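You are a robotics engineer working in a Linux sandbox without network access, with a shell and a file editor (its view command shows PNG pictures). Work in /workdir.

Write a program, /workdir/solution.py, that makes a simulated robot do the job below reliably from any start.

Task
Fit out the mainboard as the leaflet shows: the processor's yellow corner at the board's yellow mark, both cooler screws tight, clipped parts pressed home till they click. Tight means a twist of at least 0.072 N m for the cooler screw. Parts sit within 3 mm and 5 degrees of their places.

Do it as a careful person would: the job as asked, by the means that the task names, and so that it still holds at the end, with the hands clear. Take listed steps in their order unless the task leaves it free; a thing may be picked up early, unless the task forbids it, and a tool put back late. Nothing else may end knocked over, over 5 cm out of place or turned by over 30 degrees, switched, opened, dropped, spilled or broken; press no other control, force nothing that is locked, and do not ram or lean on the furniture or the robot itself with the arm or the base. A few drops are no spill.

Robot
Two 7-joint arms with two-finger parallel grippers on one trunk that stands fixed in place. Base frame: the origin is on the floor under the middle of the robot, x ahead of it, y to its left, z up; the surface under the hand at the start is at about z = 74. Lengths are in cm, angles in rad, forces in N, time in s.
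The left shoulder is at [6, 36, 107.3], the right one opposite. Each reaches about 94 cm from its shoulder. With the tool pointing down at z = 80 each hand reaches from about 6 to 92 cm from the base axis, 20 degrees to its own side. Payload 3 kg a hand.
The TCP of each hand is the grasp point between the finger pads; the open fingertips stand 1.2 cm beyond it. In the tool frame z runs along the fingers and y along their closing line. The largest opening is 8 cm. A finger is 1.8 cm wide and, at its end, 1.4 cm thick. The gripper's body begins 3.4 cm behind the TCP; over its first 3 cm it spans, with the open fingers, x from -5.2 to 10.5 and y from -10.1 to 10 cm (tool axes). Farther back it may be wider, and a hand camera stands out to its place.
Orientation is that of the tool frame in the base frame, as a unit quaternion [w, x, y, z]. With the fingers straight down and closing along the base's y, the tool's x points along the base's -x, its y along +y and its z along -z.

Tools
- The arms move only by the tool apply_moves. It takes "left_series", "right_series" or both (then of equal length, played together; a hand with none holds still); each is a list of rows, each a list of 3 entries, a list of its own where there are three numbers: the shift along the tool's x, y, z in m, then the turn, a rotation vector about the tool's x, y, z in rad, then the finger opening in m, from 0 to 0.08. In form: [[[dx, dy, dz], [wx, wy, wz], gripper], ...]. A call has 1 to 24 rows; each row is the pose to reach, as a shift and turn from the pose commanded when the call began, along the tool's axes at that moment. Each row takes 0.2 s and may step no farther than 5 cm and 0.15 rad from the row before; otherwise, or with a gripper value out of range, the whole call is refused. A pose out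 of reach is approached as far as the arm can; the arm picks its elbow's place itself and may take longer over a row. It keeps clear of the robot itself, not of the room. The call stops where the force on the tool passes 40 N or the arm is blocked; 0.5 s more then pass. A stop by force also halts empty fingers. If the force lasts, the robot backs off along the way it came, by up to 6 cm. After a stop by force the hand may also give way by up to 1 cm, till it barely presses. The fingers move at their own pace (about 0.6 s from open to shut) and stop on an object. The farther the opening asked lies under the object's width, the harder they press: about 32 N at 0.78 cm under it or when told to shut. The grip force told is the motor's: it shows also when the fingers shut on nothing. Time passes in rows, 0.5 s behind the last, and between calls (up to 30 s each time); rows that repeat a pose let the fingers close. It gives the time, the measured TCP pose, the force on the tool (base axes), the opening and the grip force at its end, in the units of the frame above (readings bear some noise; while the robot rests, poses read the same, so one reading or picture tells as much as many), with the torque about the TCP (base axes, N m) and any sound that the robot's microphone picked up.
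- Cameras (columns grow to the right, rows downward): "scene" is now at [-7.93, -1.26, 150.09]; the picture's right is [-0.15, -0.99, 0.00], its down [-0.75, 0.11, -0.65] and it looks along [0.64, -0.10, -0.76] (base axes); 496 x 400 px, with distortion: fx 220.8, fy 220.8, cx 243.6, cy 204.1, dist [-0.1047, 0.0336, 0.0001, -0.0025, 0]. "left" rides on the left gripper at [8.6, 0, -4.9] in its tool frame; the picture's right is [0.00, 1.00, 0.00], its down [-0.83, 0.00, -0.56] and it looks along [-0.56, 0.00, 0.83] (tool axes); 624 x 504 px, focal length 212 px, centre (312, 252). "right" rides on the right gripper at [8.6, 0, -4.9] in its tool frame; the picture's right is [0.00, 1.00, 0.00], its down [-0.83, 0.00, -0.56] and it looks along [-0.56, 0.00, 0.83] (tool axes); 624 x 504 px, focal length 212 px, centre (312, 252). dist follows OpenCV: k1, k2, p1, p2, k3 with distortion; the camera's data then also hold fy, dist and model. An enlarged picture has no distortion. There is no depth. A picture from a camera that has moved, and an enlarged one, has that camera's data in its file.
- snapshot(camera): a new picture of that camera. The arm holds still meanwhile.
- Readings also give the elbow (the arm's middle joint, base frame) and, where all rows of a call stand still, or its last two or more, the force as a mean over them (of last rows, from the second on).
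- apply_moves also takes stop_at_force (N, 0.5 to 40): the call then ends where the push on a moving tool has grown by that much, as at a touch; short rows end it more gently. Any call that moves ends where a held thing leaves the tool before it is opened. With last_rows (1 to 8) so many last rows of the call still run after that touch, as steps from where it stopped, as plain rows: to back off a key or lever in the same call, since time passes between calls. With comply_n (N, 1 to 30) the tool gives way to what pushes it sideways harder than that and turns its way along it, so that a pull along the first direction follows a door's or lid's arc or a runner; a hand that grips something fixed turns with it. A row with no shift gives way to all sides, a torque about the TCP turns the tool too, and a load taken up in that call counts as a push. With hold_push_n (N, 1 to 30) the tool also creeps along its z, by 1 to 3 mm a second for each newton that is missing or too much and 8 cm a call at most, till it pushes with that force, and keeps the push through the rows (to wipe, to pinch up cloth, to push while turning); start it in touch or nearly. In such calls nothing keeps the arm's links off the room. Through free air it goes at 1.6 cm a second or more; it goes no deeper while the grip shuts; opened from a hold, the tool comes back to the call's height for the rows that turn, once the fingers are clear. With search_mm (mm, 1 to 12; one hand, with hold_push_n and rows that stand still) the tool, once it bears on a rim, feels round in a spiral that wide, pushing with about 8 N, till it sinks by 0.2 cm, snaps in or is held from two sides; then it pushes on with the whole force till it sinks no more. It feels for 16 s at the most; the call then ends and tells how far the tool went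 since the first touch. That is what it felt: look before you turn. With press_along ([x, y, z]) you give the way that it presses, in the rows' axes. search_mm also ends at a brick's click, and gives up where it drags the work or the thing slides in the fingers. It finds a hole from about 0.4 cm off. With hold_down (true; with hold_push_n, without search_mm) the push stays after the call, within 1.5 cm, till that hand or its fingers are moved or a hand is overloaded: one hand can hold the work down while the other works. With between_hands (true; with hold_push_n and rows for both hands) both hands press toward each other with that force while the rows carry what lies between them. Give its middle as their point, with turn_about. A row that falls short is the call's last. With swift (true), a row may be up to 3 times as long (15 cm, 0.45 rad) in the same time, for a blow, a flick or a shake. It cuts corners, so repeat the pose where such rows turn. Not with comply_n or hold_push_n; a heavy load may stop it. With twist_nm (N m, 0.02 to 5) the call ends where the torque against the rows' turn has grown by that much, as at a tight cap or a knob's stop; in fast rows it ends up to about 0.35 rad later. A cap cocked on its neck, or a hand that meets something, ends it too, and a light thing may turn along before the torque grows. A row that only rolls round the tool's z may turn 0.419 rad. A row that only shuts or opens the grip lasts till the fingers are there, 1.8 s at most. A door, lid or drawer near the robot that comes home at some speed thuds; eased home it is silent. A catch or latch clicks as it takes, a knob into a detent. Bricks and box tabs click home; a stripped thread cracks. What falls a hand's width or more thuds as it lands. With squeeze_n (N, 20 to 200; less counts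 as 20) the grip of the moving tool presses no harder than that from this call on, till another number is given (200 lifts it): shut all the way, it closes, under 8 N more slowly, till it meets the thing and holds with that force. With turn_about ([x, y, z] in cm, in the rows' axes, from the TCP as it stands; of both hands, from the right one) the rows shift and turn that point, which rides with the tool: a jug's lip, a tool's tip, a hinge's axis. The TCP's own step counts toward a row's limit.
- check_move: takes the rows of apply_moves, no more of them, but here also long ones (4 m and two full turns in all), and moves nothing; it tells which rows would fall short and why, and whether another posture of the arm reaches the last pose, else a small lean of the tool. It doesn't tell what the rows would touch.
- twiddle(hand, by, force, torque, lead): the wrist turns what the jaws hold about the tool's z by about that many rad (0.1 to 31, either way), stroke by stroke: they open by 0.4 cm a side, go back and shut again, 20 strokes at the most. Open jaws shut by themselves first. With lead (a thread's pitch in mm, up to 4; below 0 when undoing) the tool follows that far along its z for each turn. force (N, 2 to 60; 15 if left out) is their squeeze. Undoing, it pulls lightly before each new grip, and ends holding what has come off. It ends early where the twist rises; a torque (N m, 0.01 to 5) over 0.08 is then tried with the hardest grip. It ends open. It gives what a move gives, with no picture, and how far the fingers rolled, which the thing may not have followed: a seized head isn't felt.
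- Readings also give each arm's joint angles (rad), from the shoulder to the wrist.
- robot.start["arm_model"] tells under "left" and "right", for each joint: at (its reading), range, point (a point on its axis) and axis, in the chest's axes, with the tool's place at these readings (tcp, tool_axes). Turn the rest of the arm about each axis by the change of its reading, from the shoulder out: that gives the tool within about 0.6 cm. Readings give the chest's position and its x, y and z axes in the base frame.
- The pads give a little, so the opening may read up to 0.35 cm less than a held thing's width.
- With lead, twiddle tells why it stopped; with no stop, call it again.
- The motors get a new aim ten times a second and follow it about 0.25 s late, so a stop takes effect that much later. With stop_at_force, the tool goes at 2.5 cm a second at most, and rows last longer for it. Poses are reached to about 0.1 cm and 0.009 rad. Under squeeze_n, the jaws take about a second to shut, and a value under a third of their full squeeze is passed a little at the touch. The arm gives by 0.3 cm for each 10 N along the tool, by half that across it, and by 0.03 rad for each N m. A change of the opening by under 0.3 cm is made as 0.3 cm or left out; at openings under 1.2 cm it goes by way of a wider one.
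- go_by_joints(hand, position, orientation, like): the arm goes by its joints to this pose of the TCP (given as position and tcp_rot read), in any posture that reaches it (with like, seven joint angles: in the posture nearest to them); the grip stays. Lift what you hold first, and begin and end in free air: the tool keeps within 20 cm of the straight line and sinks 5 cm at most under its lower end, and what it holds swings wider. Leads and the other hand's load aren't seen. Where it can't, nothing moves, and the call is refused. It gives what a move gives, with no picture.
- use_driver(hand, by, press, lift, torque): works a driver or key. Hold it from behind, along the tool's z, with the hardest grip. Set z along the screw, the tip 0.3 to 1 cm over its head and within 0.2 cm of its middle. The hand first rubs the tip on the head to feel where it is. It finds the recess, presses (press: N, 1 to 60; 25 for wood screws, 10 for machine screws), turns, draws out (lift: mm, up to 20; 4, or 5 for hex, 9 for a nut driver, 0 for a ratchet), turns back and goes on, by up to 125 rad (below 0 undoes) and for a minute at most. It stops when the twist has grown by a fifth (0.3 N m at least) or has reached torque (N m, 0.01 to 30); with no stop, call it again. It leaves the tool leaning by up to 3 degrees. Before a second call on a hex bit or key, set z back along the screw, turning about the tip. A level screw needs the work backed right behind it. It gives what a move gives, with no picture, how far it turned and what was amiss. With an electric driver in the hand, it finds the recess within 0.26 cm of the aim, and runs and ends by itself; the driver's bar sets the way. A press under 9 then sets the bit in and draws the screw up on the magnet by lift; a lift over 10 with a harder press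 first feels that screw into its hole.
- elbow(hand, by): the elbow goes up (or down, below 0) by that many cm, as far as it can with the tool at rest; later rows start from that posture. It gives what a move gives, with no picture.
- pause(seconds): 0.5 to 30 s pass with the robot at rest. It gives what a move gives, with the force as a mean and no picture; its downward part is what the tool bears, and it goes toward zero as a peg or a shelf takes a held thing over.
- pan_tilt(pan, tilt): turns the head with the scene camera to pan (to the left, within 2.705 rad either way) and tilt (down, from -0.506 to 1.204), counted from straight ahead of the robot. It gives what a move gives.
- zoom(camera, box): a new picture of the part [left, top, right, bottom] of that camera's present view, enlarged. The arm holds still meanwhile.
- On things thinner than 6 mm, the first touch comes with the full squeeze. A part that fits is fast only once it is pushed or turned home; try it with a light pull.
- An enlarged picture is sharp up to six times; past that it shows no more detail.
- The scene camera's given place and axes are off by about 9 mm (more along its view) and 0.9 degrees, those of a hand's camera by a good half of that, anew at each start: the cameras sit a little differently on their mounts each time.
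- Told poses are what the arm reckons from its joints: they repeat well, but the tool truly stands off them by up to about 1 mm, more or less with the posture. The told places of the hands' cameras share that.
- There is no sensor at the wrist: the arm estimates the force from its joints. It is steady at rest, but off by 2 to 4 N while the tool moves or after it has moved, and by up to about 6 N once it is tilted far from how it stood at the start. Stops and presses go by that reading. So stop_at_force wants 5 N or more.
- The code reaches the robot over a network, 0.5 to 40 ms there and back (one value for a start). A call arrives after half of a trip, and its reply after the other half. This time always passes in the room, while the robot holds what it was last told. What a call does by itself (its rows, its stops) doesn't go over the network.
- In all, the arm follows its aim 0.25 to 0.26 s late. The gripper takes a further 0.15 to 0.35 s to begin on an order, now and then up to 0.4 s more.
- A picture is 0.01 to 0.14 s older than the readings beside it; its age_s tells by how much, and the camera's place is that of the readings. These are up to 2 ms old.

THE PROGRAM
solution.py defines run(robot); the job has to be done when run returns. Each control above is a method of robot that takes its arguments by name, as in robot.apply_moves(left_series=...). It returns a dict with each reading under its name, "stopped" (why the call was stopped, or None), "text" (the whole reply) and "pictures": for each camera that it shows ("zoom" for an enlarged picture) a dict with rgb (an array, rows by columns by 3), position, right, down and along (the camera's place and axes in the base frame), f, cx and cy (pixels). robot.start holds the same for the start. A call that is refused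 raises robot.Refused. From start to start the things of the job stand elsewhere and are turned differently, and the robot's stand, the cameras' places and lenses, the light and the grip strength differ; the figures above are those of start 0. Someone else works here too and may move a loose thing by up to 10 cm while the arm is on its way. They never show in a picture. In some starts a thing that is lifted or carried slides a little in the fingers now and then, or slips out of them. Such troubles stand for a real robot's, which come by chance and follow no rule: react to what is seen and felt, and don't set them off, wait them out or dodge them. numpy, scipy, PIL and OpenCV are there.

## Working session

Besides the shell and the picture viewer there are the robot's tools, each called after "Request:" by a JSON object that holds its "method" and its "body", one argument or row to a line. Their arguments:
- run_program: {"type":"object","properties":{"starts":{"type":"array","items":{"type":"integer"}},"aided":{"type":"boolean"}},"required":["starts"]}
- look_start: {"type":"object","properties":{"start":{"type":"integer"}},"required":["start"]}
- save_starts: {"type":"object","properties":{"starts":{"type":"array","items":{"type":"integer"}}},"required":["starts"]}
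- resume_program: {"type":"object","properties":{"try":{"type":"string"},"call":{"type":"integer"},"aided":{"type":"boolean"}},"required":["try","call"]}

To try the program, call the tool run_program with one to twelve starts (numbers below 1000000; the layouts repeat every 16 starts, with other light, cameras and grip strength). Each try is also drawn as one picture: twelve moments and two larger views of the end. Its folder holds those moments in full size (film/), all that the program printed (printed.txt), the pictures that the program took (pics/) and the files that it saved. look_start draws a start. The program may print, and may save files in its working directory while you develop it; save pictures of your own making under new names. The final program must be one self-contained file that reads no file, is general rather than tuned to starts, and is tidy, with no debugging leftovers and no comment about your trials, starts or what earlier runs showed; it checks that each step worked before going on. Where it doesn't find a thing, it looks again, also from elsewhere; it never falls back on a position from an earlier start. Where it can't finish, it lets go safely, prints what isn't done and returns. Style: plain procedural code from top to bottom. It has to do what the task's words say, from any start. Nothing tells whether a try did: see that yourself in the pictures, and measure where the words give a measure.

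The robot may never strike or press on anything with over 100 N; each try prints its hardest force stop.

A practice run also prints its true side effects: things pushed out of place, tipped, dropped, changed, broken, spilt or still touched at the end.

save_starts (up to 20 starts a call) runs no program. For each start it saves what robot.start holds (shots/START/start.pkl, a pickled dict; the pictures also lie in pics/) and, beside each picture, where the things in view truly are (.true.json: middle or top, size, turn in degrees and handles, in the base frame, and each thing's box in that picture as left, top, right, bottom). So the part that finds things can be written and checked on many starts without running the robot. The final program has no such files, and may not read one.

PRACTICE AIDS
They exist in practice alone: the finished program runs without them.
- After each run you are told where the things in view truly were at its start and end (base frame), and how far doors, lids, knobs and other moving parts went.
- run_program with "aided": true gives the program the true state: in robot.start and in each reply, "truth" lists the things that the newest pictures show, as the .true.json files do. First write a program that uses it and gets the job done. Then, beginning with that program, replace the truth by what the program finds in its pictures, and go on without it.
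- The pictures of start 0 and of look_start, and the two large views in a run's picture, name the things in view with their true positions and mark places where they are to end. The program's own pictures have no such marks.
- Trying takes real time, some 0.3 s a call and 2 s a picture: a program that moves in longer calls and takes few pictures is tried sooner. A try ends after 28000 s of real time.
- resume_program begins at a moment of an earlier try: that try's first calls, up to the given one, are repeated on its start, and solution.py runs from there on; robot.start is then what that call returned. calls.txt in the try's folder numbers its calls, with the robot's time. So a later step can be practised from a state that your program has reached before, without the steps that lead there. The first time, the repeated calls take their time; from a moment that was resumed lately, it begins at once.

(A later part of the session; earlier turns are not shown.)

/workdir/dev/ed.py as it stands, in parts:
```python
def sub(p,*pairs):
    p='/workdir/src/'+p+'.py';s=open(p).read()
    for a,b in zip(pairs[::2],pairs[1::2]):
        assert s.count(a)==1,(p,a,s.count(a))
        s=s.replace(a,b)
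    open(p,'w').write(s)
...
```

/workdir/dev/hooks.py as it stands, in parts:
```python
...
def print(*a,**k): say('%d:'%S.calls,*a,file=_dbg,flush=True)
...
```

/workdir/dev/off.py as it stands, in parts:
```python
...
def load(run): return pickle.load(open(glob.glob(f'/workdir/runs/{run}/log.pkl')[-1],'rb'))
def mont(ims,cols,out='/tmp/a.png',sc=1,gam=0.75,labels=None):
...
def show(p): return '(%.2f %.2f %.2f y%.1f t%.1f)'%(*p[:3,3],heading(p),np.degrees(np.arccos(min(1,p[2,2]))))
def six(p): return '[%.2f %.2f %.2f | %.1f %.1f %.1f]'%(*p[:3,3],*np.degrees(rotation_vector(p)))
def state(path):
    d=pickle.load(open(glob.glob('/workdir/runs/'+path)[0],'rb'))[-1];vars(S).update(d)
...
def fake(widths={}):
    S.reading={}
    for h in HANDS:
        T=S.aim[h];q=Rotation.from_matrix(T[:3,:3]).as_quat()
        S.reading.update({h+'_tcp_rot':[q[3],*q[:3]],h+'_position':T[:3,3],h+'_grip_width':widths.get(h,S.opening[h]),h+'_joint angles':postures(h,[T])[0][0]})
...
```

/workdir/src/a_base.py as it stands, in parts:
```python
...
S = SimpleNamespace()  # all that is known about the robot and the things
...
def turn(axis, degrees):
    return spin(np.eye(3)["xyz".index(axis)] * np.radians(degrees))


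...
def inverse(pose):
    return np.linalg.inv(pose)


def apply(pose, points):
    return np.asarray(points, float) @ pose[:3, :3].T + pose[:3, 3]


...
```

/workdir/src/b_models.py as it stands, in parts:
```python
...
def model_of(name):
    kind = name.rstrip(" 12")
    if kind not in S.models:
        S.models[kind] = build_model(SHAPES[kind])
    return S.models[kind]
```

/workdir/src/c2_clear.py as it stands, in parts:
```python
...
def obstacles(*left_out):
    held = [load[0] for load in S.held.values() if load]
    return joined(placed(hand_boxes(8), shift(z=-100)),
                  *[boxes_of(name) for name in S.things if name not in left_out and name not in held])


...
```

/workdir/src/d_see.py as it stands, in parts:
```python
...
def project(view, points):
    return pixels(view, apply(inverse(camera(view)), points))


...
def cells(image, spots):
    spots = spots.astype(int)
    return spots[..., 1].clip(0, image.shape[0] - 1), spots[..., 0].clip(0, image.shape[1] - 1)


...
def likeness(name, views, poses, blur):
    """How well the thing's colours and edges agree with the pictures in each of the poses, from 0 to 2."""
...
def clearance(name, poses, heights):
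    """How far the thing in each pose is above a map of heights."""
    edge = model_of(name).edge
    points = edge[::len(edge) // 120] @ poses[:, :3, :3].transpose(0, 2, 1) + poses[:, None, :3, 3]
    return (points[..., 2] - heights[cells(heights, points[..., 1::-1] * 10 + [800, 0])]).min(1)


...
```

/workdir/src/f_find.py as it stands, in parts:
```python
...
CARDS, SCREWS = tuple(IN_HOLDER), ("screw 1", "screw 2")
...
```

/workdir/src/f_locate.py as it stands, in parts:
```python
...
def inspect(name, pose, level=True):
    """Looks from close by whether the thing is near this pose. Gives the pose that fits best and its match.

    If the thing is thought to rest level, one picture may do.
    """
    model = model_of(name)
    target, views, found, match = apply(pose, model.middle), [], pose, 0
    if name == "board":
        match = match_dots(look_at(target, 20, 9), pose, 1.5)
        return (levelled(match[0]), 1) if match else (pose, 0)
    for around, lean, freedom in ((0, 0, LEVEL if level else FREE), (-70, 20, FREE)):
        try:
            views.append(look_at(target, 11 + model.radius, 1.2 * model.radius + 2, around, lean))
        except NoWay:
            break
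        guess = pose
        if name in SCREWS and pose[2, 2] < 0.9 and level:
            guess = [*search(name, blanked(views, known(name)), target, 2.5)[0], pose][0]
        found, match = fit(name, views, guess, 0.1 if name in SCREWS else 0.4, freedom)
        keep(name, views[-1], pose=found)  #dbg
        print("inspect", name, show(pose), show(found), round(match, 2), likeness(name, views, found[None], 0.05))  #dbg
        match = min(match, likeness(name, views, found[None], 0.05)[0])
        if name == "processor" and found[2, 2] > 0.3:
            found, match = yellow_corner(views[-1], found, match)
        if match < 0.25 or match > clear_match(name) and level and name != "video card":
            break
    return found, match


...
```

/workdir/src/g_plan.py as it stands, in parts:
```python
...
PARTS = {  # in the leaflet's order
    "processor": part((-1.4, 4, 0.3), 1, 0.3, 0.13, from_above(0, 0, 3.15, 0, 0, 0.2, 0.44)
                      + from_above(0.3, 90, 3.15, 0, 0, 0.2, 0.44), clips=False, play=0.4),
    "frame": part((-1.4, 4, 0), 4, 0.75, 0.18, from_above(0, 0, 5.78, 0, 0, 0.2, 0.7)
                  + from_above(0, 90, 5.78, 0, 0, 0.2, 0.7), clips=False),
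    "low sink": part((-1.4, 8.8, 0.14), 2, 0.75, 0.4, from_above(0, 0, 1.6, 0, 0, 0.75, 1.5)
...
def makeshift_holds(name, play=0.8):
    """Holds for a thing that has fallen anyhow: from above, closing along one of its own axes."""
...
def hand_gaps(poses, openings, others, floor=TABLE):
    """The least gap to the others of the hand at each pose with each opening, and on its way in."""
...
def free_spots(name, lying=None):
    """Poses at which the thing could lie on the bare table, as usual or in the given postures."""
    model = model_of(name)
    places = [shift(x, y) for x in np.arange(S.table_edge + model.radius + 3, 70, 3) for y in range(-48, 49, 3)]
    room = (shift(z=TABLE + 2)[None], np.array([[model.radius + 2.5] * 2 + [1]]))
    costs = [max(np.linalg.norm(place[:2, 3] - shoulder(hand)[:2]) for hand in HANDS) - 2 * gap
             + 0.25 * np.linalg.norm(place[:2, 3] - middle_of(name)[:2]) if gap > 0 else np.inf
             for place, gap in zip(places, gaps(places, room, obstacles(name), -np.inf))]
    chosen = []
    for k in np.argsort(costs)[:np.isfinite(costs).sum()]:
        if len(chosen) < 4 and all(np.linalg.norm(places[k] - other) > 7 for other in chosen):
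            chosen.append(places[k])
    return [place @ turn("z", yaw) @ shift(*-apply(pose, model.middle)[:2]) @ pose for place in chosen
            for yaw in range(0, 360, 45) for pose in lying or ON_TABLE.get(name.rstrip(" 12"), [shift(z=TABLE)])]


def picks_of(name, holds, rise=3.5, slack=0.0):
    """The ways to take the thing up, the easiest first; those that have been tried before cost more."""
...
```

```bash
cd /workdir; cat dev/hooks.py dev/e12.py dev/e10.py dev/build.py dev/off.py dev/d.sh dev/v.py dev/ed.py
```

```text
# ---- dev hooks
import pickle as _pk, time as _tm, os as _os, glob as _gl, traceback as _tb
np.set_printoptions(precision=3, suppress=True, linewidth=170)
LOG = []
S.calls = 0
def dump(name='log.pkl'): _pk.dump(LOG, open(name, 'wb'))
def show(p): return '(%.2f %.2f %.2f y%.1f t%.1f)'%(*p[:3,3],heading(p),np.degrees(np.arccos(max(-1,min(1,p[2,2])))))
def six(p): return '[%.2f %.2f %.2f | %.1f %.1f %.1f]'%(*p[:3,3],*np.degrees(rotation_vector(p)))
def _plain(v): return SimpleNamespace(**{**vars(v),'maps':[]})
def keep(tag,v,**kw):
    LOG.append(dict(tag=tag,view=_plain(v),mount=dict(S.mount),balance=dict(S.balance),things=dict(S.things),held=dict(S.held),call=S.calls,table_edge=getattr(S,"table_edge",30),truth=getattr(S,"truth",None),**kw));return v
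def checkpoint(tag):
    d={k:v for k,v in vars(S).items() if k not in ('robot','models','reading')}
    if 'survey' in d: d['survey']=[_plain(v) for v in d['survey']] if tag in('stock','prepared') else []
    _pk.dump((tag,S.reading['time_s'],S.reading['left_position'],S.reading['right_position'],d),open('state_%s_%d.pkl'%(tag.replace(' ','_'),S.calls),'wb'));print('CHECKPOINT',tag,S.calls,S.reading['time_s'],'cpu %.0f'%_tm.process_time())
def restore(robot,path):
    tag,t,l,r,d=_pk.load(open(_gl.glob('/workdir/runs/'+path)[0],'rb'))
    S.sounds,S.seats,S.lost,S.tight,S.tried,S.doubt,S.in_stand='',{},{},[],[],False,IN_STAND
    vars(S).update(d);S.robot=robot;S.reading=robot.start;S.models={}
    print('RESTORED',tag,t,robot.start['time_s'],l,robot.start['left_position'])
say=print
_dbg=open('debug.txt','w')
def print(*a,**k): say('%d:'%S.calls,*a,file=_dbg,flush=True)
def brief(r,args):
    h=[x for x in HANDS if x+'_series' in args or args.get('hand')==x]
    return ' '.join('%s f%s tq%s w%.2f g%.0f'%(x[0],r[x+'_force'],r[x+'_wrist_torque'],r[x+'_grip_width'],r[x+'_gripper_force']) for x in h).replace(', ',',')+' | '+'|'.join(l.replace('the force on the tool changed by as much as was asked; the commanded pose now lies on the row\'s line, as far along as the tool got','FORCE') for l in r['text'].split('\n') if not l.startswith(('left_','right_','chest','head pan','time_s','left joints','right joints')))
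class Enough(Exception): pass
S.troubles=0;MAX_TROUBLES=6
def trouble_seen(t):
    say(S.calls,t);S.troubles+=1
    if S.troubles>=MAX_TROUBLES: raise Enough
def guarded(f):
    def run(robot):
        try: f(robot)
        except Enough: say('enough')
        except Exception: say(S.calls,_tb.format_exc()[-500:]);print(_tb.format_exc())
        finally: dump()
    return run
run=guarded(run)
_TN={'board':'bare mainboard','processor':'processor','frame':'socket frame','cooler':'processor cooler','tall sink':'tall regulator heat sink','low sink':'low regulator heat sink','chipset sink':'chipset heat sink','drive sink':'drive heat sink','screw':'cooler screw','fan':'cooler fan','memory':'memory stick','video card':'video card','network card':'network card'}
_seen={};_call0=call
def call(name,**a):
    r=_call0(name,**a)
    T=r.get('truth')
    if T and name=='zoom':
        T=[t for t in (T['things'] if isinstance(T,dict) else T) if 'centre' in t and 'yaw' in t]
        S.truth=T
        for h in HANDS:
            if S.held[h]:
                n,g=S.held[h];k=n.rstrip(' 12');p=tool(h)@g;m=apply(p,model_of(n).middle)
                c=[t for t in T if t['name']==_TN.get(k) or (k=='driver' and 'electric' in t['name'] and 'stand' not in t['name'])]
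                if c:
                    t=min(c,key=lambda t:np.linalg.norm(t['centre']-m))
                    print('TRUE held',n,'off(tool)',(tool(h)[:3,:3].T@(t['centre']-m)).round(2),'in tool',apply(inverse(tool(h)),t['centre']).round(2),'yaw',t['yaw'],'tilt',t['tilt'],'belief',show(p))
        hn=[_TN.get(x[0].rstrip(' 12')) for x in S.held.values() if x]
        for t in T:
            if t['name'] in hn: continue
            old=_seen.setdefault(t['name'],[]);c=np.array([*t['centre'],t['yaw']/10,t['tilt']/10])
            if old and min(abs(c-o).max() for o in old)>0.35 and (len(old)>1 or t['name'] not in('cooler screw','memory stick')): print('TRUE moved',t['name'],t['centre'],t['yaw'],t['tilt'],'first',old[0])
            if not old or min(abs(c-o).max() for o in old)>0.35: old.append(c)
    return r
# drop campaign: every named part is let fall once at a random point of its carry
_rng=np.random.default_rng(int(_tm.time()*1000)%100000);_due={};_travel0=travel;_pick0=pick;MAX_TROUBLES=99
def let_fall(hand,rest_):
    name=S.held[hand][0];print('DROP',name,show(held_pose(hand)))
    S.opening[hand]=min(8,width(hand)+1.2)
    call('apply_moves',**{hand+'_series':rows(hand,(list(rest_)+[rest_[-1]]*4)[:4])});review_aim(hand,0)
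    move(hand,raised(tool(hand),3)) if not check_none(hand) else 0
def check_none(hand):
    h=S.held[hand];S.held[hand]=None;move(hand,tool(hand)@shift(z=-3));set_fingers(hand,0);S.lost[h[0]]=S.dropped;S.things.pop(h[0],None)
    raise Trouble('DROPPED '+h[0])
def travel(hand,goal,alone=True):
    name=S.held[hand] and S.held[hand][0]
    if name and _due.get(name):
        _due[name]-=1
        if not _due[name]:
            if alone: park(other_hand(hand))
            way=route(hand,S.aim[hand],goal,all_but(hand))
            if way:
                k=min(len(way)-1,int(_rng.uniform(0.15,1.1)*len(way)))
                if k: follow(hand,way[:k])
                S.dropped=way[min(k+1,len(way)-1)]@S.held[hand][1]
                let_fall(hand,way[k:])
    return _travel0(hand,goal,alone)
_ts0=trouble_seen;_cnt={}
def trouble_seen(t):
    _cnt.setdefault(S.now,[]).append('%d %s'%(S.calls,str(t)[-42:]));checkpoint('trouble') if 'DROPPED' not in str(t) else 0
    if len(_cnt[S.now])>=5: raise Enough
def campaign(robot,names,due):
    start_up(robot);S.now='ready';get_ready();out=[]
    for name in names:
        if name in SCREWS+('fan',) and 'cooler' not in S.seats or name=='cooler' and 'processor' not in S.seats: continue
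        S.now=name;_due[name]=due(name);c=S.calls
        try: install(name)
        except (Enough,Trouble): pass
        T=_cnt.get(name,[])
        if name not in S.seats or len(T)>1: say(name,'OK' if name in S.seats else 'FAILED',c,[t for t in T if 'DROPPED' not in t][:3])
        checkpoint(name)
        if any(S.held.values()): clear_hands()
    clear_hands();say(S.calls,'done',len(S.seats))
@guarded
def run(robot):
    campaign(robot,[n for n in PARTS if n not in CARDS],lambda n:_rng.integers(1,3) if n in SCREWS else 1)
def only(robot,names):
    start_up(robot)
    get_ready()
    for name in PARTS:
        if name in names:
            install(name);checkpoint(name)
        elif name not in SCREWS and name not in CARDS:
            S.seats[name+' 11']=PARTS[name].seats[0];put('board',S.things['board'])
    clear_hands();say(S.calls,'done')
@guarded
def run(robot):
    global MAX_TROUBLES
    MAX_TROUBLES=4
    only(robot,CARDS)
import sys,glob
def source():
    s=''.join(open(f).read() for f in sorted(glob.glob('/workdir/src/*.py')))
    return s.replace('@DOTS@',open('/workdir/dev/dots.txt').read())
if __name__=='__main__':
    s=source()
    for a in sys.argv[1:]: s+=open(f'/workdir/dev/{a}.py').read()
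    open('/workdir/solution.py','w').write(s)
    compile(s,'solution.py','exec')
import sys,pickle,glob,time
sys.path.insert(0,'/workdir/dev')
from build import source
exec(compile(source(),'SRC','exec'))
np.set_printoptions(precision=3,suppress=True,linewidth=170)
def load(run): return pickle.load(open(glob.glob(f'/workdir/runs/{run}/log.pkl')[-1],'rb'))
def mont(ims,cols,out='/tmp/a.png',sc=1,gam=0.75,labels=None):
    h=max(i.shape[0] for i in ims);w=max(i.shape[1] for i in ims)
    rows=(len(ims)+cols-1)//cols
    M=np.zeros((rows*h,cols*w,3),np.uint8)
    for i,im in enumerate(ims):
        im=(255*(np.clip(im,0,255)/255.)**gam).astype(np.uint8).copy()
        if im.ndim==2: im=np.dstack([im]*3)
        if labels: cv2.putText(im,str(labels[i]),(4,24),0,0.55/sc,(255,255,0),2)
        M[(i//cols)*h:(i//cols)*h+im.shape[0],(i%cols)*w:(i%cols)*w+im.shape[1]]=im
    if sc!=1: M=cv2.resize(M,None,fx=sc,fy=sc,interpolation=cv2.INTER_AREA)
    cv2.imwrite(out,M[...,::-1])
def oldview(l):
    T=l.get('tool')
    if T is None: T=shift(*l['pose'][0]);T[:3,:3]=l['pose'][1]
    q=Rotation.from_matrix(T[:3,:3]).as_quat();h=l['hand']
    S.reading={h+'_tcp_rot':[q[3],*q[:3]],h+'_position':T[:3,3],h+'_grip_width':l.get('g',8)}
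    v=as_view(h,l['cam']);v.tag=l['tag'];v.truth=l.get('truth');return v
def fresh():
    CAM=shift(8.6,0,-4.9);CAM[:3,:3]=np.array([[0,1,0],[-0.8264,0,-0.563],[-0.563,0,0.8264]]).T;S.mount={h:CAM.copy() for h in HANDS};S.balance={h:np.ones(3,np.float32) for h in HANDS};S.random=np.random.default_rng(0)
S.models={};fresh()
def draw(v,items,im=None,col=(255,0,255),r=1):
    im=v.rgb.copy() if im is None else im
    for n,p in items:
        m=model_of(n);e=visible_edges(m,apply(inverse(p),camera(v)[:3,3]),m.cores)
        for u in project(v,apply(p,m.edge[e])):
            if abs(u).max()<2000: cv2.circle(im,(int(u[0]*4-2),int(u[1]*4-2)),int(r*3),col,-1,shift=2)
    return im
def show(p): return '(%.2f %.2f %.2f y%.1f t%.1f)'%(*p[:3,3],heading(p),np.degrees(np.arccos(min(1,p[2,2]))))
def six(p): return '[%.2f %.2f %.2f | %.1f %.1f %.1f]'%(*p[:3,3],*np.degrees(rotation_vector(p)))
def state(path):
    d=pickle.load(open(glob.glob('/workdir/runs/'+path)[0],'rb'))[-1];vars(S).update(d)
def ray(v,uv):
    c=camera(v);return c[:3,3],unit(c[:3,:3]@np.append((np.array(uv)-v.centre)/v.f,1))
def tri(*obs):
    A=0;b=0
    for v,uv in obs:
        o,d=ray(v,uv);M=np.eye(3)-np.outer(d,d);A=A+M;b=b+M@o
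    p=np.linalg.solve(A,b);return p,[np.linalg.norm(np.cross(p-ray(v,uv)[0],ray(v,uv)[1])).round(3) for v,uv in obs]
def fake(widths={}):
    S.reading={}
    for h in HANDS:
        T=S.aim[h];q=Rotation.from_matrix(T[:3,:3]).as_quat()
        S.reading.update({h+'_tcp_rot':[q[3],*q[:3]],h+'_position':T[:3,3],h+'_grip_width':widths.get(h,S.opening[h]),h+'_joint angles':postures(h,[T])[0][0]})
def why(hand,start,goal,others,n=12):
    own=carried(hand);ends=gaps([start,goal],own,others);print('ends',ends,'rooms',postures(hand,[start,goal])[1],'j7',postures(hand,[start,goal])[0][:,6])
    for k,way in enumerate(plain_ways(hand,start,goal)):
        fine=np.array([p for a,b in zip([start]+way,way) for p in line(a,b,1.5,4)])
        lee=[e+0.3*np.linalg.norm(fine[:,:2,3]-p[:2,3],axis=1)-0.15 for e,p in zip(ends,(start,goal))]
        g=gaps(fine,own,others)-np.minimum(np.min(lee,0),1.5);a,room=postures(hand,[start]+way)
        if k%3==0 and k<3*n: print(k,len(way),'top %.0f gap %.2f at %d/%d room %.2f at %d dj %.1f arm %.1f'%(fine[:,2,3].max(),g.min(),g.argmin(),len(g),room[2:].min(),room[2:].argmin(),np.abs(np.diff(a[:,6])).max(),arm_gaps(hand,a).min()))
#!/bin/bash
# d.sh run from to
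awk -F: -v a=$2 -v b=$3 '$1+0>=a && $1+0<=b' /workdir/runs/$1*/debug.txt | grep -v -E "unwind|CHECKPOINT|apply_moves.*FORCE" | sed 's/ inf//g' | cut -c1-${4:-170}
exec(open('/workdir/dev/off.py').read())
# usage: v.py "run:tags|call ranges;run:..." [cols] [scale] [raw]
ims=[];labels=[]
for spec in sys.argv[1].split(';'):
    run,sel=(spec.split(':')+[''])[:2];L=load(run+'*')
    if sel and sel[0].isdigit():
        R=[tuple(map(int,(r.split('-')*2)[:2])) for r in sel.split(',')];L=[l for l in L if any(a<=l['call']<=b for a,b in R)]
    elif sel: L=[l for l in L if l['tag'] in sel.split(',')]
    for l in L:
        S.mount=l['mount'];v=l['view']
        it=[(l.get('name',l['tag']),l['pose'])] if l.get('pose') is not None else []
        it+=l.get('more',[])
        ims.append(draw(v,it,r=1) if len(sys.argv)<5 else v.rgb);labels.append('%d %s'%(l['call'],l['tag']))
mont(ims,int(sys.argv[2]) if len(sys.argv)>2 else 4,sc=float(sys.argv[3]) if len(sys.argv)>3 else .5,labels=labels)
def sub(p,*pairs):
    p='/workdir/src/'+p+'.py';s=open(p).read()
    for a,b in zip(pairs[::2],pairs[1::2]):
        assert s.count(a)==1,(p,a,s.count(a))
        s=s.replace(a,b)
    open(p,'w').write(s)
def between(p,a,b,new):
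    p='/workdir/src/'+p+'.py';s=open(p).read();i=s.index(a);j=s.index(b,i) if b else len(s)
    open(p,'w').write(s[:i]+new+s[j:])
```

```bash
cd /workdir
cat > /tmp/p.py <<'E'
exec(open('dev/ed.py').read())
sub('d_see',
'''    model = model_of(name)
    sums = np.zeros((len(poses), 4))
''','''    if len(poses) > 8000:
        return np.concatenate([likeness(name, views, half, blur) for half in np.array_split(poses, 2)])
    model = model_of(name)
    sums = np.zeros((len(poses), 4))
''',
'''    edge = model_of(name).edge
    points = edge[''','''    if len(poses) > 8000:
        return np.concatenate([clearance(name, half, heights) for half in np.array_split(poses, 2)])
    edge = model_of(name).edge
    points = edge[''')
sub('f_locate','''        match = min(match, likeness(name, views, found[None], 0.05)[0])
''','''        if name in SCREWS:
            match = min(match, likeness(name, views, found[None], 0.05)[0])
''')
E
python3 /tmp/p.py
cat > /tmp/t.py <<'E'
exec(open('/workdir/dev/off.py').read())
for f in ['040_start202/state_trouble_878.pkl','040_start197/state_trouble_971.pkl']:
    state(f);fake()
    for n in SCREWS:
        if n in S.things and n not in S.seats:
            p=S.things[n];print(f,n,show(p),six(inverse(S.things['board'])@p), 'in block',six(inverse(S.things['block'])@p))
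            for play,slack in ((None,0),(0.8,0),(0.4,0.15)):
                holds=makeshift_holds(n,play) if play else PARTS[n].holds
                g=hand_gaps(p@holds.reach,holds.opening,obstacles(n))
                print(play,len(g),np.sort(g)[-5:],len(picks_of(n,holds,slack=slack)))
E
python3 /tmp/t.py; dev/d.sh 040_start202 800 900 200 | tail -30
```

```text
040_start202/state_trouble_878.pkl screw 2 (54.33 -0.50 74.17 y164.7 t75.0) [2.96 13.22 -1.47 | -98.8 18.4 128.8] in block [4.08 -4.86 0.17 | -102.0 13.4 132.9]
None 42 [-1.391 -1.302 -1.302 -1.302 -1.302] 0
0.8 252 [-0.358 -0.358 -0.358 -0.358 -0.099] 0
0.4 252 [-0.306 -0.306 -0.306 -0.306 -0.047] 2
040_start197/state_trouble_971.pkl screw 1 (56.32 -5.37 79.60 y-175.8 t83.1) [0.97 4.67 3.98 | 119.3 0.3 -134.5] in block [3.37 12.08 5.60 | 10.9 82.6 -12.3]
None 42 [0.024 0.024 0.029 0.062 0.062] 4
0.8 248 [0.338 0.338 0.338 0.338 0.338] 138
0.4 248 [0.338 0.338 0.338 0.338 0.338] 218
040_start197/state_trouble_971.pkl screw 2 (49.28 -6.23 76.87 y-82.9 t64.1) [-6.10 4.29 1.25 | 48.1 50.9 -76.9] in block [10.29 10.58 2.87 | -43.2 53.5 69.1]
None 42 [-0.8   -0.76  -0.76  -0.754 -0.754] 0
0.8 360 [-0.612 -0.612 -0.612 -0.422 -0.422] 0
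0.4 360 [-0.612 -0.598 -0.598 -0.355 -0.355] 0
823: reach in [-0.01 0.08 0.03 | -0.0 0.0 -0.2]
826: shut 0.81 0.9 r f[-0.2,0.7,-0.1] tq[-0.09,0.05,-0.06] w0.81 g33 | 
829: TRUE held screw 2 off(tool) [ 0.08 -0.03 -0.03] in tool [-0.32 -0.03  0.91] yaw 48.0 tilt 75 belief (71.10 -0.03 77.69 y-144.6 t75.0)
829: in hand screw 2 [0.03 -0.03 -0.02 | -0.2 -0.0 -0.7] 0.9 0.81
829: put down screw 2 (41.92 -0.48 74.17 y135.0 t75.0)
830: DROP screw 2 (58.09 -0.84 80.71 y-177.2 t74.7)
833: Trying again: DROPPED screw 2
837: TRUE moved cooler screw [53.7, -0.3, 74.4] 59.0 76 first [52.4 11.2 74.4 12.2  7.5]
848: inspect screw 2 (48.22 -11.71 78.36 y-63.2 t139.2) (47.86 -11.96 78.12 y-55.4 t139.5) 0.43 [0.423]
851: inspect screw 2 (48.22 -11.71 78.36 y-63.2 t139.2) (48.88 -11.26 78.77 y-55.9 t151.3) 0.51 [0.549]
855: inspect screw 2 (50.83 -11.28 79.52 y-143.5 t54.9) (50.85 -10.56 79.81 y-146.8 t43.6) 0.55 [0.582]
858: inspect screw 2 (50.83 -11.28 79.52 y-143.5 t54.9) (51.40 -10.86 80.53 y-31.7 t105.6) 0.53 [0.769]
861: inspect screw 2 (50.30 -10.13 79.37 y116.5 t55.4) (50.38 -9.61 79.19 y136.2 t28.3) 0.47 [0.573]
864: inspect screw 2 (50.30 -10.13 79.37 y116.5 t55.4) (50.78 -9.98 79.77 y82.6 t97.0) 0.45 [0.751]
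868: inspect screw 2 (48.96 -11.91 79.41 y56.9 t40.6) (49.05 -11.54 79.75 y71.5 t66.1) 0.47 [0.484]
871: inspect screw 2 (48.96 -11.91 79.41 y56.9 t40.6) (49.25 -11.48 79.69 y59.7 t73.8) 0.58 [0.828]
875: inspect screw 2 (53.39 -0.53 74.17 y0.0 t75.0) (54.33 -0.53 74.17 y164.7 t75.0) 0.65 [0.704]
878: inspect screw 2 (52.04 -2.40 74.17 y0.0 t75.0) (54.33 -0.50 74.17 y164.7 t75.0) 0.77 [0.827]
878: plan screw 2 None 0
878: plan screw 2 0.8 0
878: plan screw 2 0.4 2
878: Trying again: no hand can take the screw 2
881: inspect screw 2 (54.33 -0.50 74.17 y164.7 t75.0) (54.32 -0.59 74.17 y162.1 t75.0) 0.78 [0.766]
881: plan screw 2 None 0
881: plan screw 2 0.8 0
881: plan screw 2 0.4 2
881: Trying again: no hand can take the screw 2
893: inspect screw 2 (51.79 -11.60 79.84 y31.3 t78.0) (51.79 -11.64 79.81 y28.4 t76.3) 0.55 [0.595]
896: inspect screw 2 (51.79 -11.60 79.84 y31.3 t78.0) (51.79 -11.54 79.75 y19.1 t75.6) 0.53 [0.706]
899: inspect screw 2 (53.08 -11.45 80.04 y-52.9 t100.8) (52.92 -11.19 80.21 y-37.0 t110.3) 0.52 [0.498]
```

```bash
cd /workdir; dev/d.sh 040_start202 935 1000 160 | grep -v push | head -24; python3 dev/v.py "040_start202:940-985" 3 0.6 raw; grep -h "TRUE moved socket frame" runs/040*/debug.txt | cut -c1-90 | head -20
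```

```text
938: hover fan [0.06 -0.01 0.00 | 0.0 0.0 -0.0] 0.97 2.0
941: reach in [0.00 0.05 0.04 | 0.1 0.2 -0.1]
948: shut 5.94 6 r f[-0.1,-0.6,-0.4] tq[0.11,-0.01,0.07] w5.94 g33 | 
951: TRUE held fan off(tool) [0.04 0.   0.05] in tool [0.03 0.   0.75] yaw -135.0 tilt 0 belief (53.03 26.92 77.50 y135.0 t0.2)
951: in hand fan [-0.02 -0.02 -0.03 | -0.1 0.1 0.1] 0.98 5.94
951: seat costs 0.7
951: seat costs 0.7
952: DROP fan (51.15 9.29 81.57 y117.4 t0.4)
955: Trying again: DROPPED fan
961: TRUE moved cooler fan [46.7, 13.5, 74.7] -137.0 180 first [ 53.   27.   74.7 -13.5   0. ]
972: inspect fan (46.71 13.51 74.00 y-47.0 t0.0) (46.72 13.45 74.03 y-46.7 t0.0) 0.96 [1.176]
972: plan fan None 46 1.2
972: pick fan right [0.00 0.00 1.45 | -0.0 -0.0 -180.0] 6.8
982: hover fan [-0.03 0.06 0.01 | -0.0 0.0 0.1] 0.95 2.0
985: reach in [-0.02 0.04 0.03 | 0.1 -0.0 0.1]
986: shut 5.94 6 r f[-0.6,1.0,0.3] tq[-0.25,-0.03,-0.08] w5.94 g33 | 
989: TRUE held fan off(tool) [-0.14 -0.02  0.07] in tool [-0.14 -0.02  0.75] yaw -137.0 tilt 180 belief (46.78 13.49 77.52 y-46.7 t0.1)
989: in hand fan [-0.06 -0.02 -0.02 | 0.0 0.1 -0.1] 0.96 5.94
989: seat costs 0.6
989: seat costs 0.6
992: TRUE held fan off(tool) [-0.03  0.02  0.02] in tool [-0.09 -0.01  0.68] yaw -174.0 tilt 180 belief (50.92 -10.13 81.57 y-84.3 t0.1)
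992: dots None
993: TRUE held fan off(tool) [-0.03  0.02  0.02] in tool [-0.09 -0.01  0.68] yaw -174.0 tilt 180 belief (50.92 -10.13 81.57 y-84.3 t0.1)
993: dots ('[-0.03 0.07 -0.01 | 0.1 0.0 0.1]', 103)
171: TRUE moved socket frame [57.6, -11.9, 76.3] 14.0 8 first [48.8 25.1 74.4 14.5  0. ]
221: TRUE moved socket frame [59.6, -18.5, 76.0] -7.0 0 first [48.8 25.1 74.4 14.5  0. ]
181: TRUE moved socket frame [47.2, 17.2, 74.4] -160.0 0 first [ 45.   21.2  74.4 -13.8   
225: TRUE moved socket frame [54.0, -6.2, 76.0] 4.0 0 first [ 45.   21.2  74.4 -13.8   0. 
190: TRUE moved socket frame [46.7, 2.2, 75.1] -128.0 16 first [42.5 20.2 74.4 -6.4  0. ]
232: TRUE moved socket frame [50.9, -10.1, 76.0] -174.0 0 first [42.5 20.2 74.4 -6.4  0. ]
138: TRUE moved socket frame [59.0, 11.9, 74.3] 33.0 180 first [ 50.8  20.6  74.4 -13.1   
180: TRUE moved socket frame [64.4, -13.8, 75.9] 86.0 180 first [ 50.8  20.6  74.4 -13.1  
173: TRUE moved socket frame [65.0, 0.6, 76.5] 6.0 9 first [48.8 26.8 74.4  5.7  0. ]
233: TRUE moved socket frame [68.3, -1.4, 76.0] 92.0 0 first [48.8 26.8 74.4  5.7  0. ]
```

View /tmp/a.png

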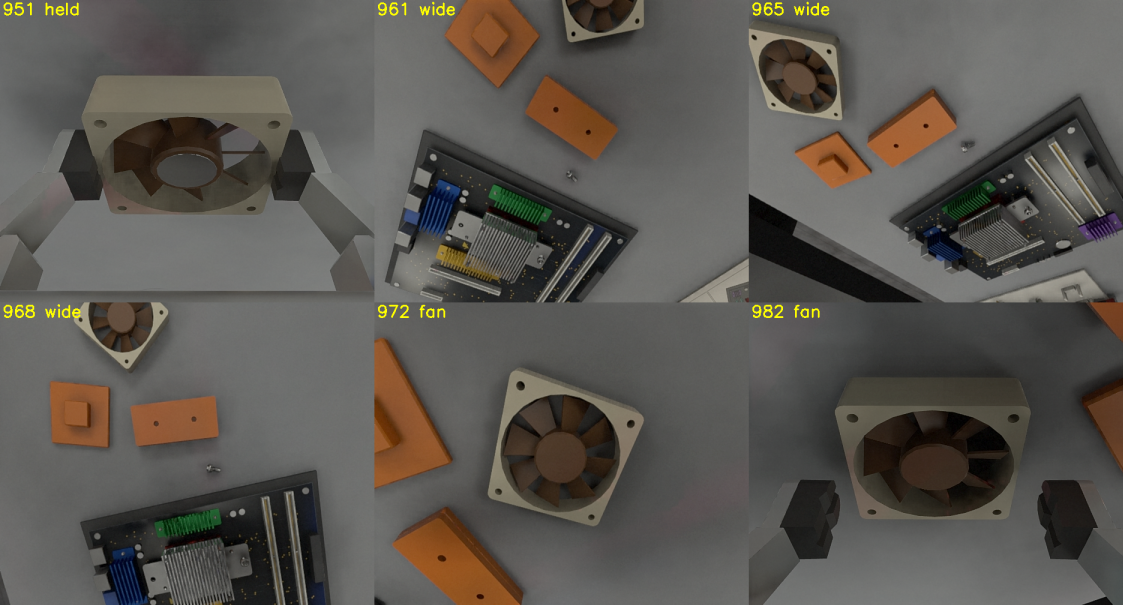

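```bash
cd /workdir; grep -H "TRUE moved socket frame" runs/040*/debug.txt | grep " 180 " | cut -c1-60; R=$(grep -l "TRUE moved socket frame .* 180 first" runs/040*/debug.txt | cut -d/ -f2); python3 dev/v.py "$R:frame,after" 4 0.5 raw >/dev/null; python3 - <<E
exec(open('/workdir/dev/off.py').read())
L=[l for l in load('$R') if (l['tag']=='frame' or l.get('name')=='frame')]
print([(l['call'],l['tag']) for l in L])
mont([l['view'].rgb for l in L][:9],3,sc=.65,labels=['%d %s'%(l['call'],l['tag']) for l in L])
E
```

```text
runs/040_start204/debug.txt:138: TRUE moved socket frame [59
runs/040_start204/debug.txt:180: TRUE moved socket frame [64
[(111, 'frame'), (121, 'frame'), (128, 'held'), (148, 'frame'), (155, 'frame'), (166, 'held'), (170, 'held'), (180, 'after')]
```

View /tmp/a.png

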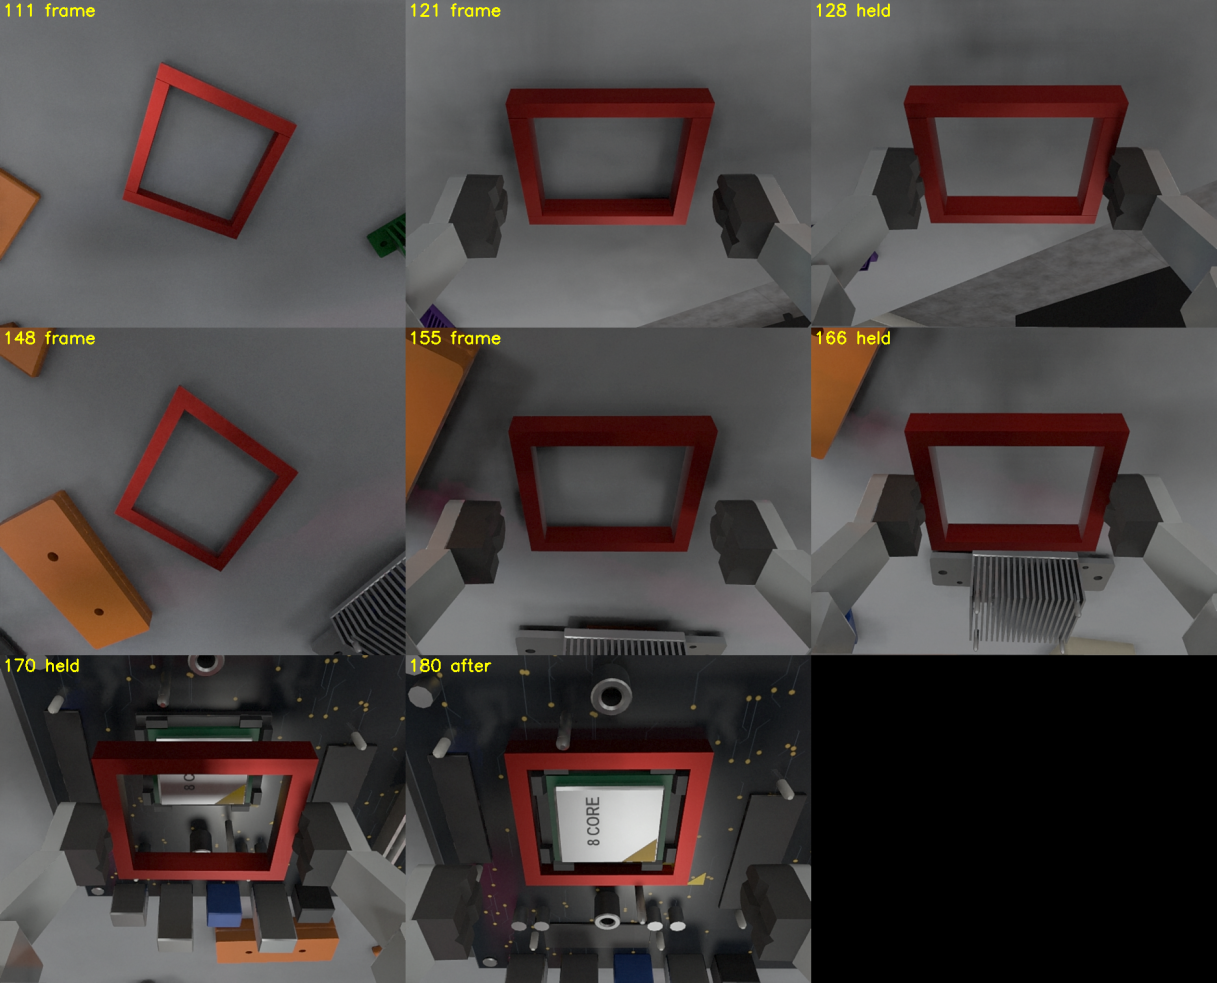

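```bash
cd /workdir; python3 - <<E
exec(open('/workdir/dev/off.py').read())
ims=[];lab=[]
for R in ['040_start204','040_start192','040_start206','040_start202']:
  for l in [l for l in load(R) if l['tag']=='frame']:
    S.mount=l['mount'];v=l['view'];p=l['pose']
    if R[-3:]!='204' and len(ims)>=10: break
    g=np.stack(np.meshgrid(np.linspace(-3.2,3.2,256),np.linspace(-3.2,3.2,256)),-1);z=0.7 if p[2,2]>0 else 0
    u=project(v,apply(p,np.dstack([g,np.full((256,256),z)])))-.5
    im=cv2.remap(v.rgb,u.astype(np.float32),None,cv2.INTER_CUBIC)[...,0].astype(np.float32)
    m=np.median(im[12:28,60:200]);ims.append(np.clip(128+(im/m-1)*500,0,255));lab.append('%s %d'%(R[-3:],l['call']))
mont(ims,5,labels=lab,gam=1)
E
```

```text
(no output)
```

View /tmp/a.png

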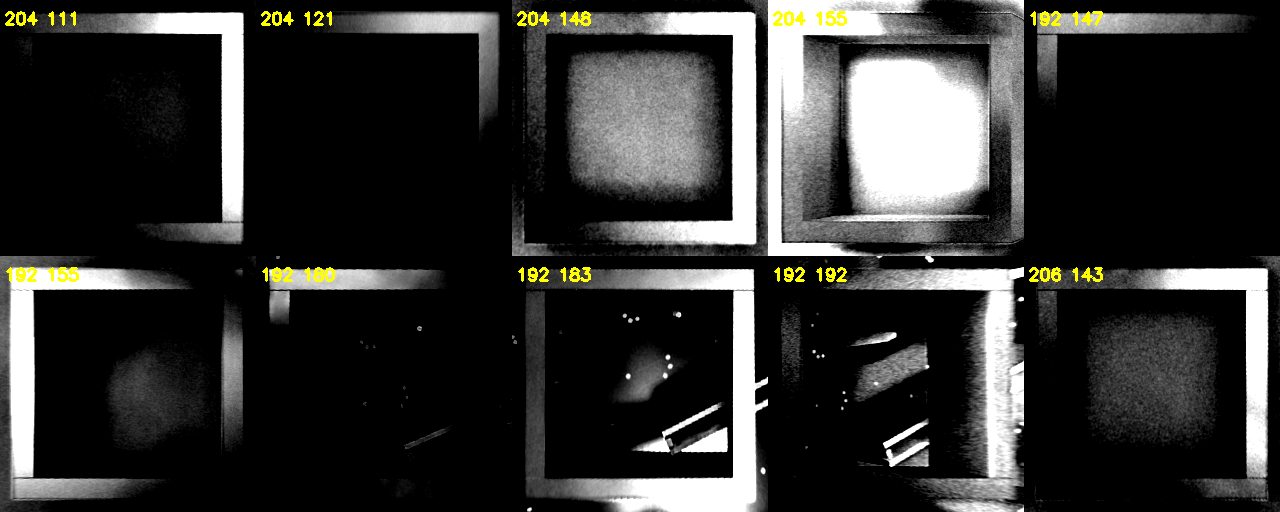

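```bash
cd /workdir; cat > /tmp/t.py <<'E'
exec(open('/workdir/dev/off.py').read())
def joints_(v,p):
    im=cv2.GaussianBlur(v.rgb[...,0].astype(np.float32),(0,0),0.6)
    out=[]
    for k in range(4):
      for s in (-1,1):
        a,b=np.meshgrid(s*np.linspace(2.45,2.8,12),2.365+np.linspace(-.2,.2,21))
        u=project(v,apply(p@turn('z',90*k),np.dstack([a,b,0*a+(0.7 if p[2,2]>0 else 0)])))-.5
        pr=np.log(cv2.remap(im,u.astype(np.float32),None,cv2.INTER_LINEAR)+5).mean(1)
        out.append((np.minimum(pr[:-6],pr[6:])-pr[3:-3])[4:-4].max())
    return np.array(out).reshape(4,2)
for R in sorted(glob.glob('/workdir/runs/0[34]*/log.pkl'))[-22:]:
  try: L=pickle.load(open(R,'rb'))
  except Exception: continue
  o=[];f=[]
  for l in L:
    if l['tag'] not in('frame','fan') or 'balance' not in l: continue
    S.mount=l['mount'];v=l['view'];p=l['pose']
    if l['tag']=='frame':
      j=joints_(v,p);o.append('%d:%.0f'%(l['call'],1000*max(j[::2].mean(),j[1::2].mean())))
    else:
      im=cv2.GaussianBlur(v.rgb.astype(np.float32),(0,0),3)*l['balance'][v.hand]
      r,g,b=im[cells(im,project(v,apply(p,[0,0,1.4])))];f.append('%d:%.2f'%(l['call'],(r-b)/(r+10)))
  print(R[14:26],*o,'| fan',*f)
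E
python3 /tmp/t.py
```

```text
036_start149 154:75 160:82 | fan 534:0.01 538:0.01 560:0.02 564:0.02
037_start160 | fan
037_start161 | fan
037_start165 | fan
037_start169 | fan
037_start170 | fan
037_start174 | fan
038_start177 112:110 116:94 140:101 143:103 154:189 | fan
038_start178 117:80 126:65 154:43 157:61 165:64 | fan
038_start179 102:96 111:131 | fan 654:0.03 660:0.07
038_start180 344:57 352:172 | fan
038_start182 105:194 115:68 | fan 590:0.02 594:0.02
038_start183 101:85 109:143 | fan
038_start185 100:83 107:48 | fan 685:0.01 689:0.07 808:-0.05 811:0.01 816:0.06
038_start187 104:105 108:44 135:155 | fan 575:-0.00 583:0.02
039_start187 | fan
039_start190 | fan
040_start192 147:97 155:134 180:113 183:76 192:37 | fan 780:0.02 784:0.01 816:0.10 819:0.24 822:0.03 825:0.15 832:0.10
040_start197 153:144 162:80 190:149 198:134 | fan 999:0.02 1004:0.03 1033:0.03 1036:0.03 1045:0.04
040_start202 163:76 172:155 203:87 206:74 211:125 | fan 928:0.01 938:0.05 972:0.46 982:0.44 1046:0.53 1055:0.17 1143:0.54 1146:0.31 1155:0.17 1232:0.53 1240:0.17
040_start204 111:93 121:87 148:2 155:10 | fan 863:0.02 869:0.01 896:0.02 899:0.02 906:0.06
040_start206 143:96 152:68 185:98 188:91 194:170 | fan 965:0.02 971:0.03 998:0.02 1001:0.01 1005:0.01
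```

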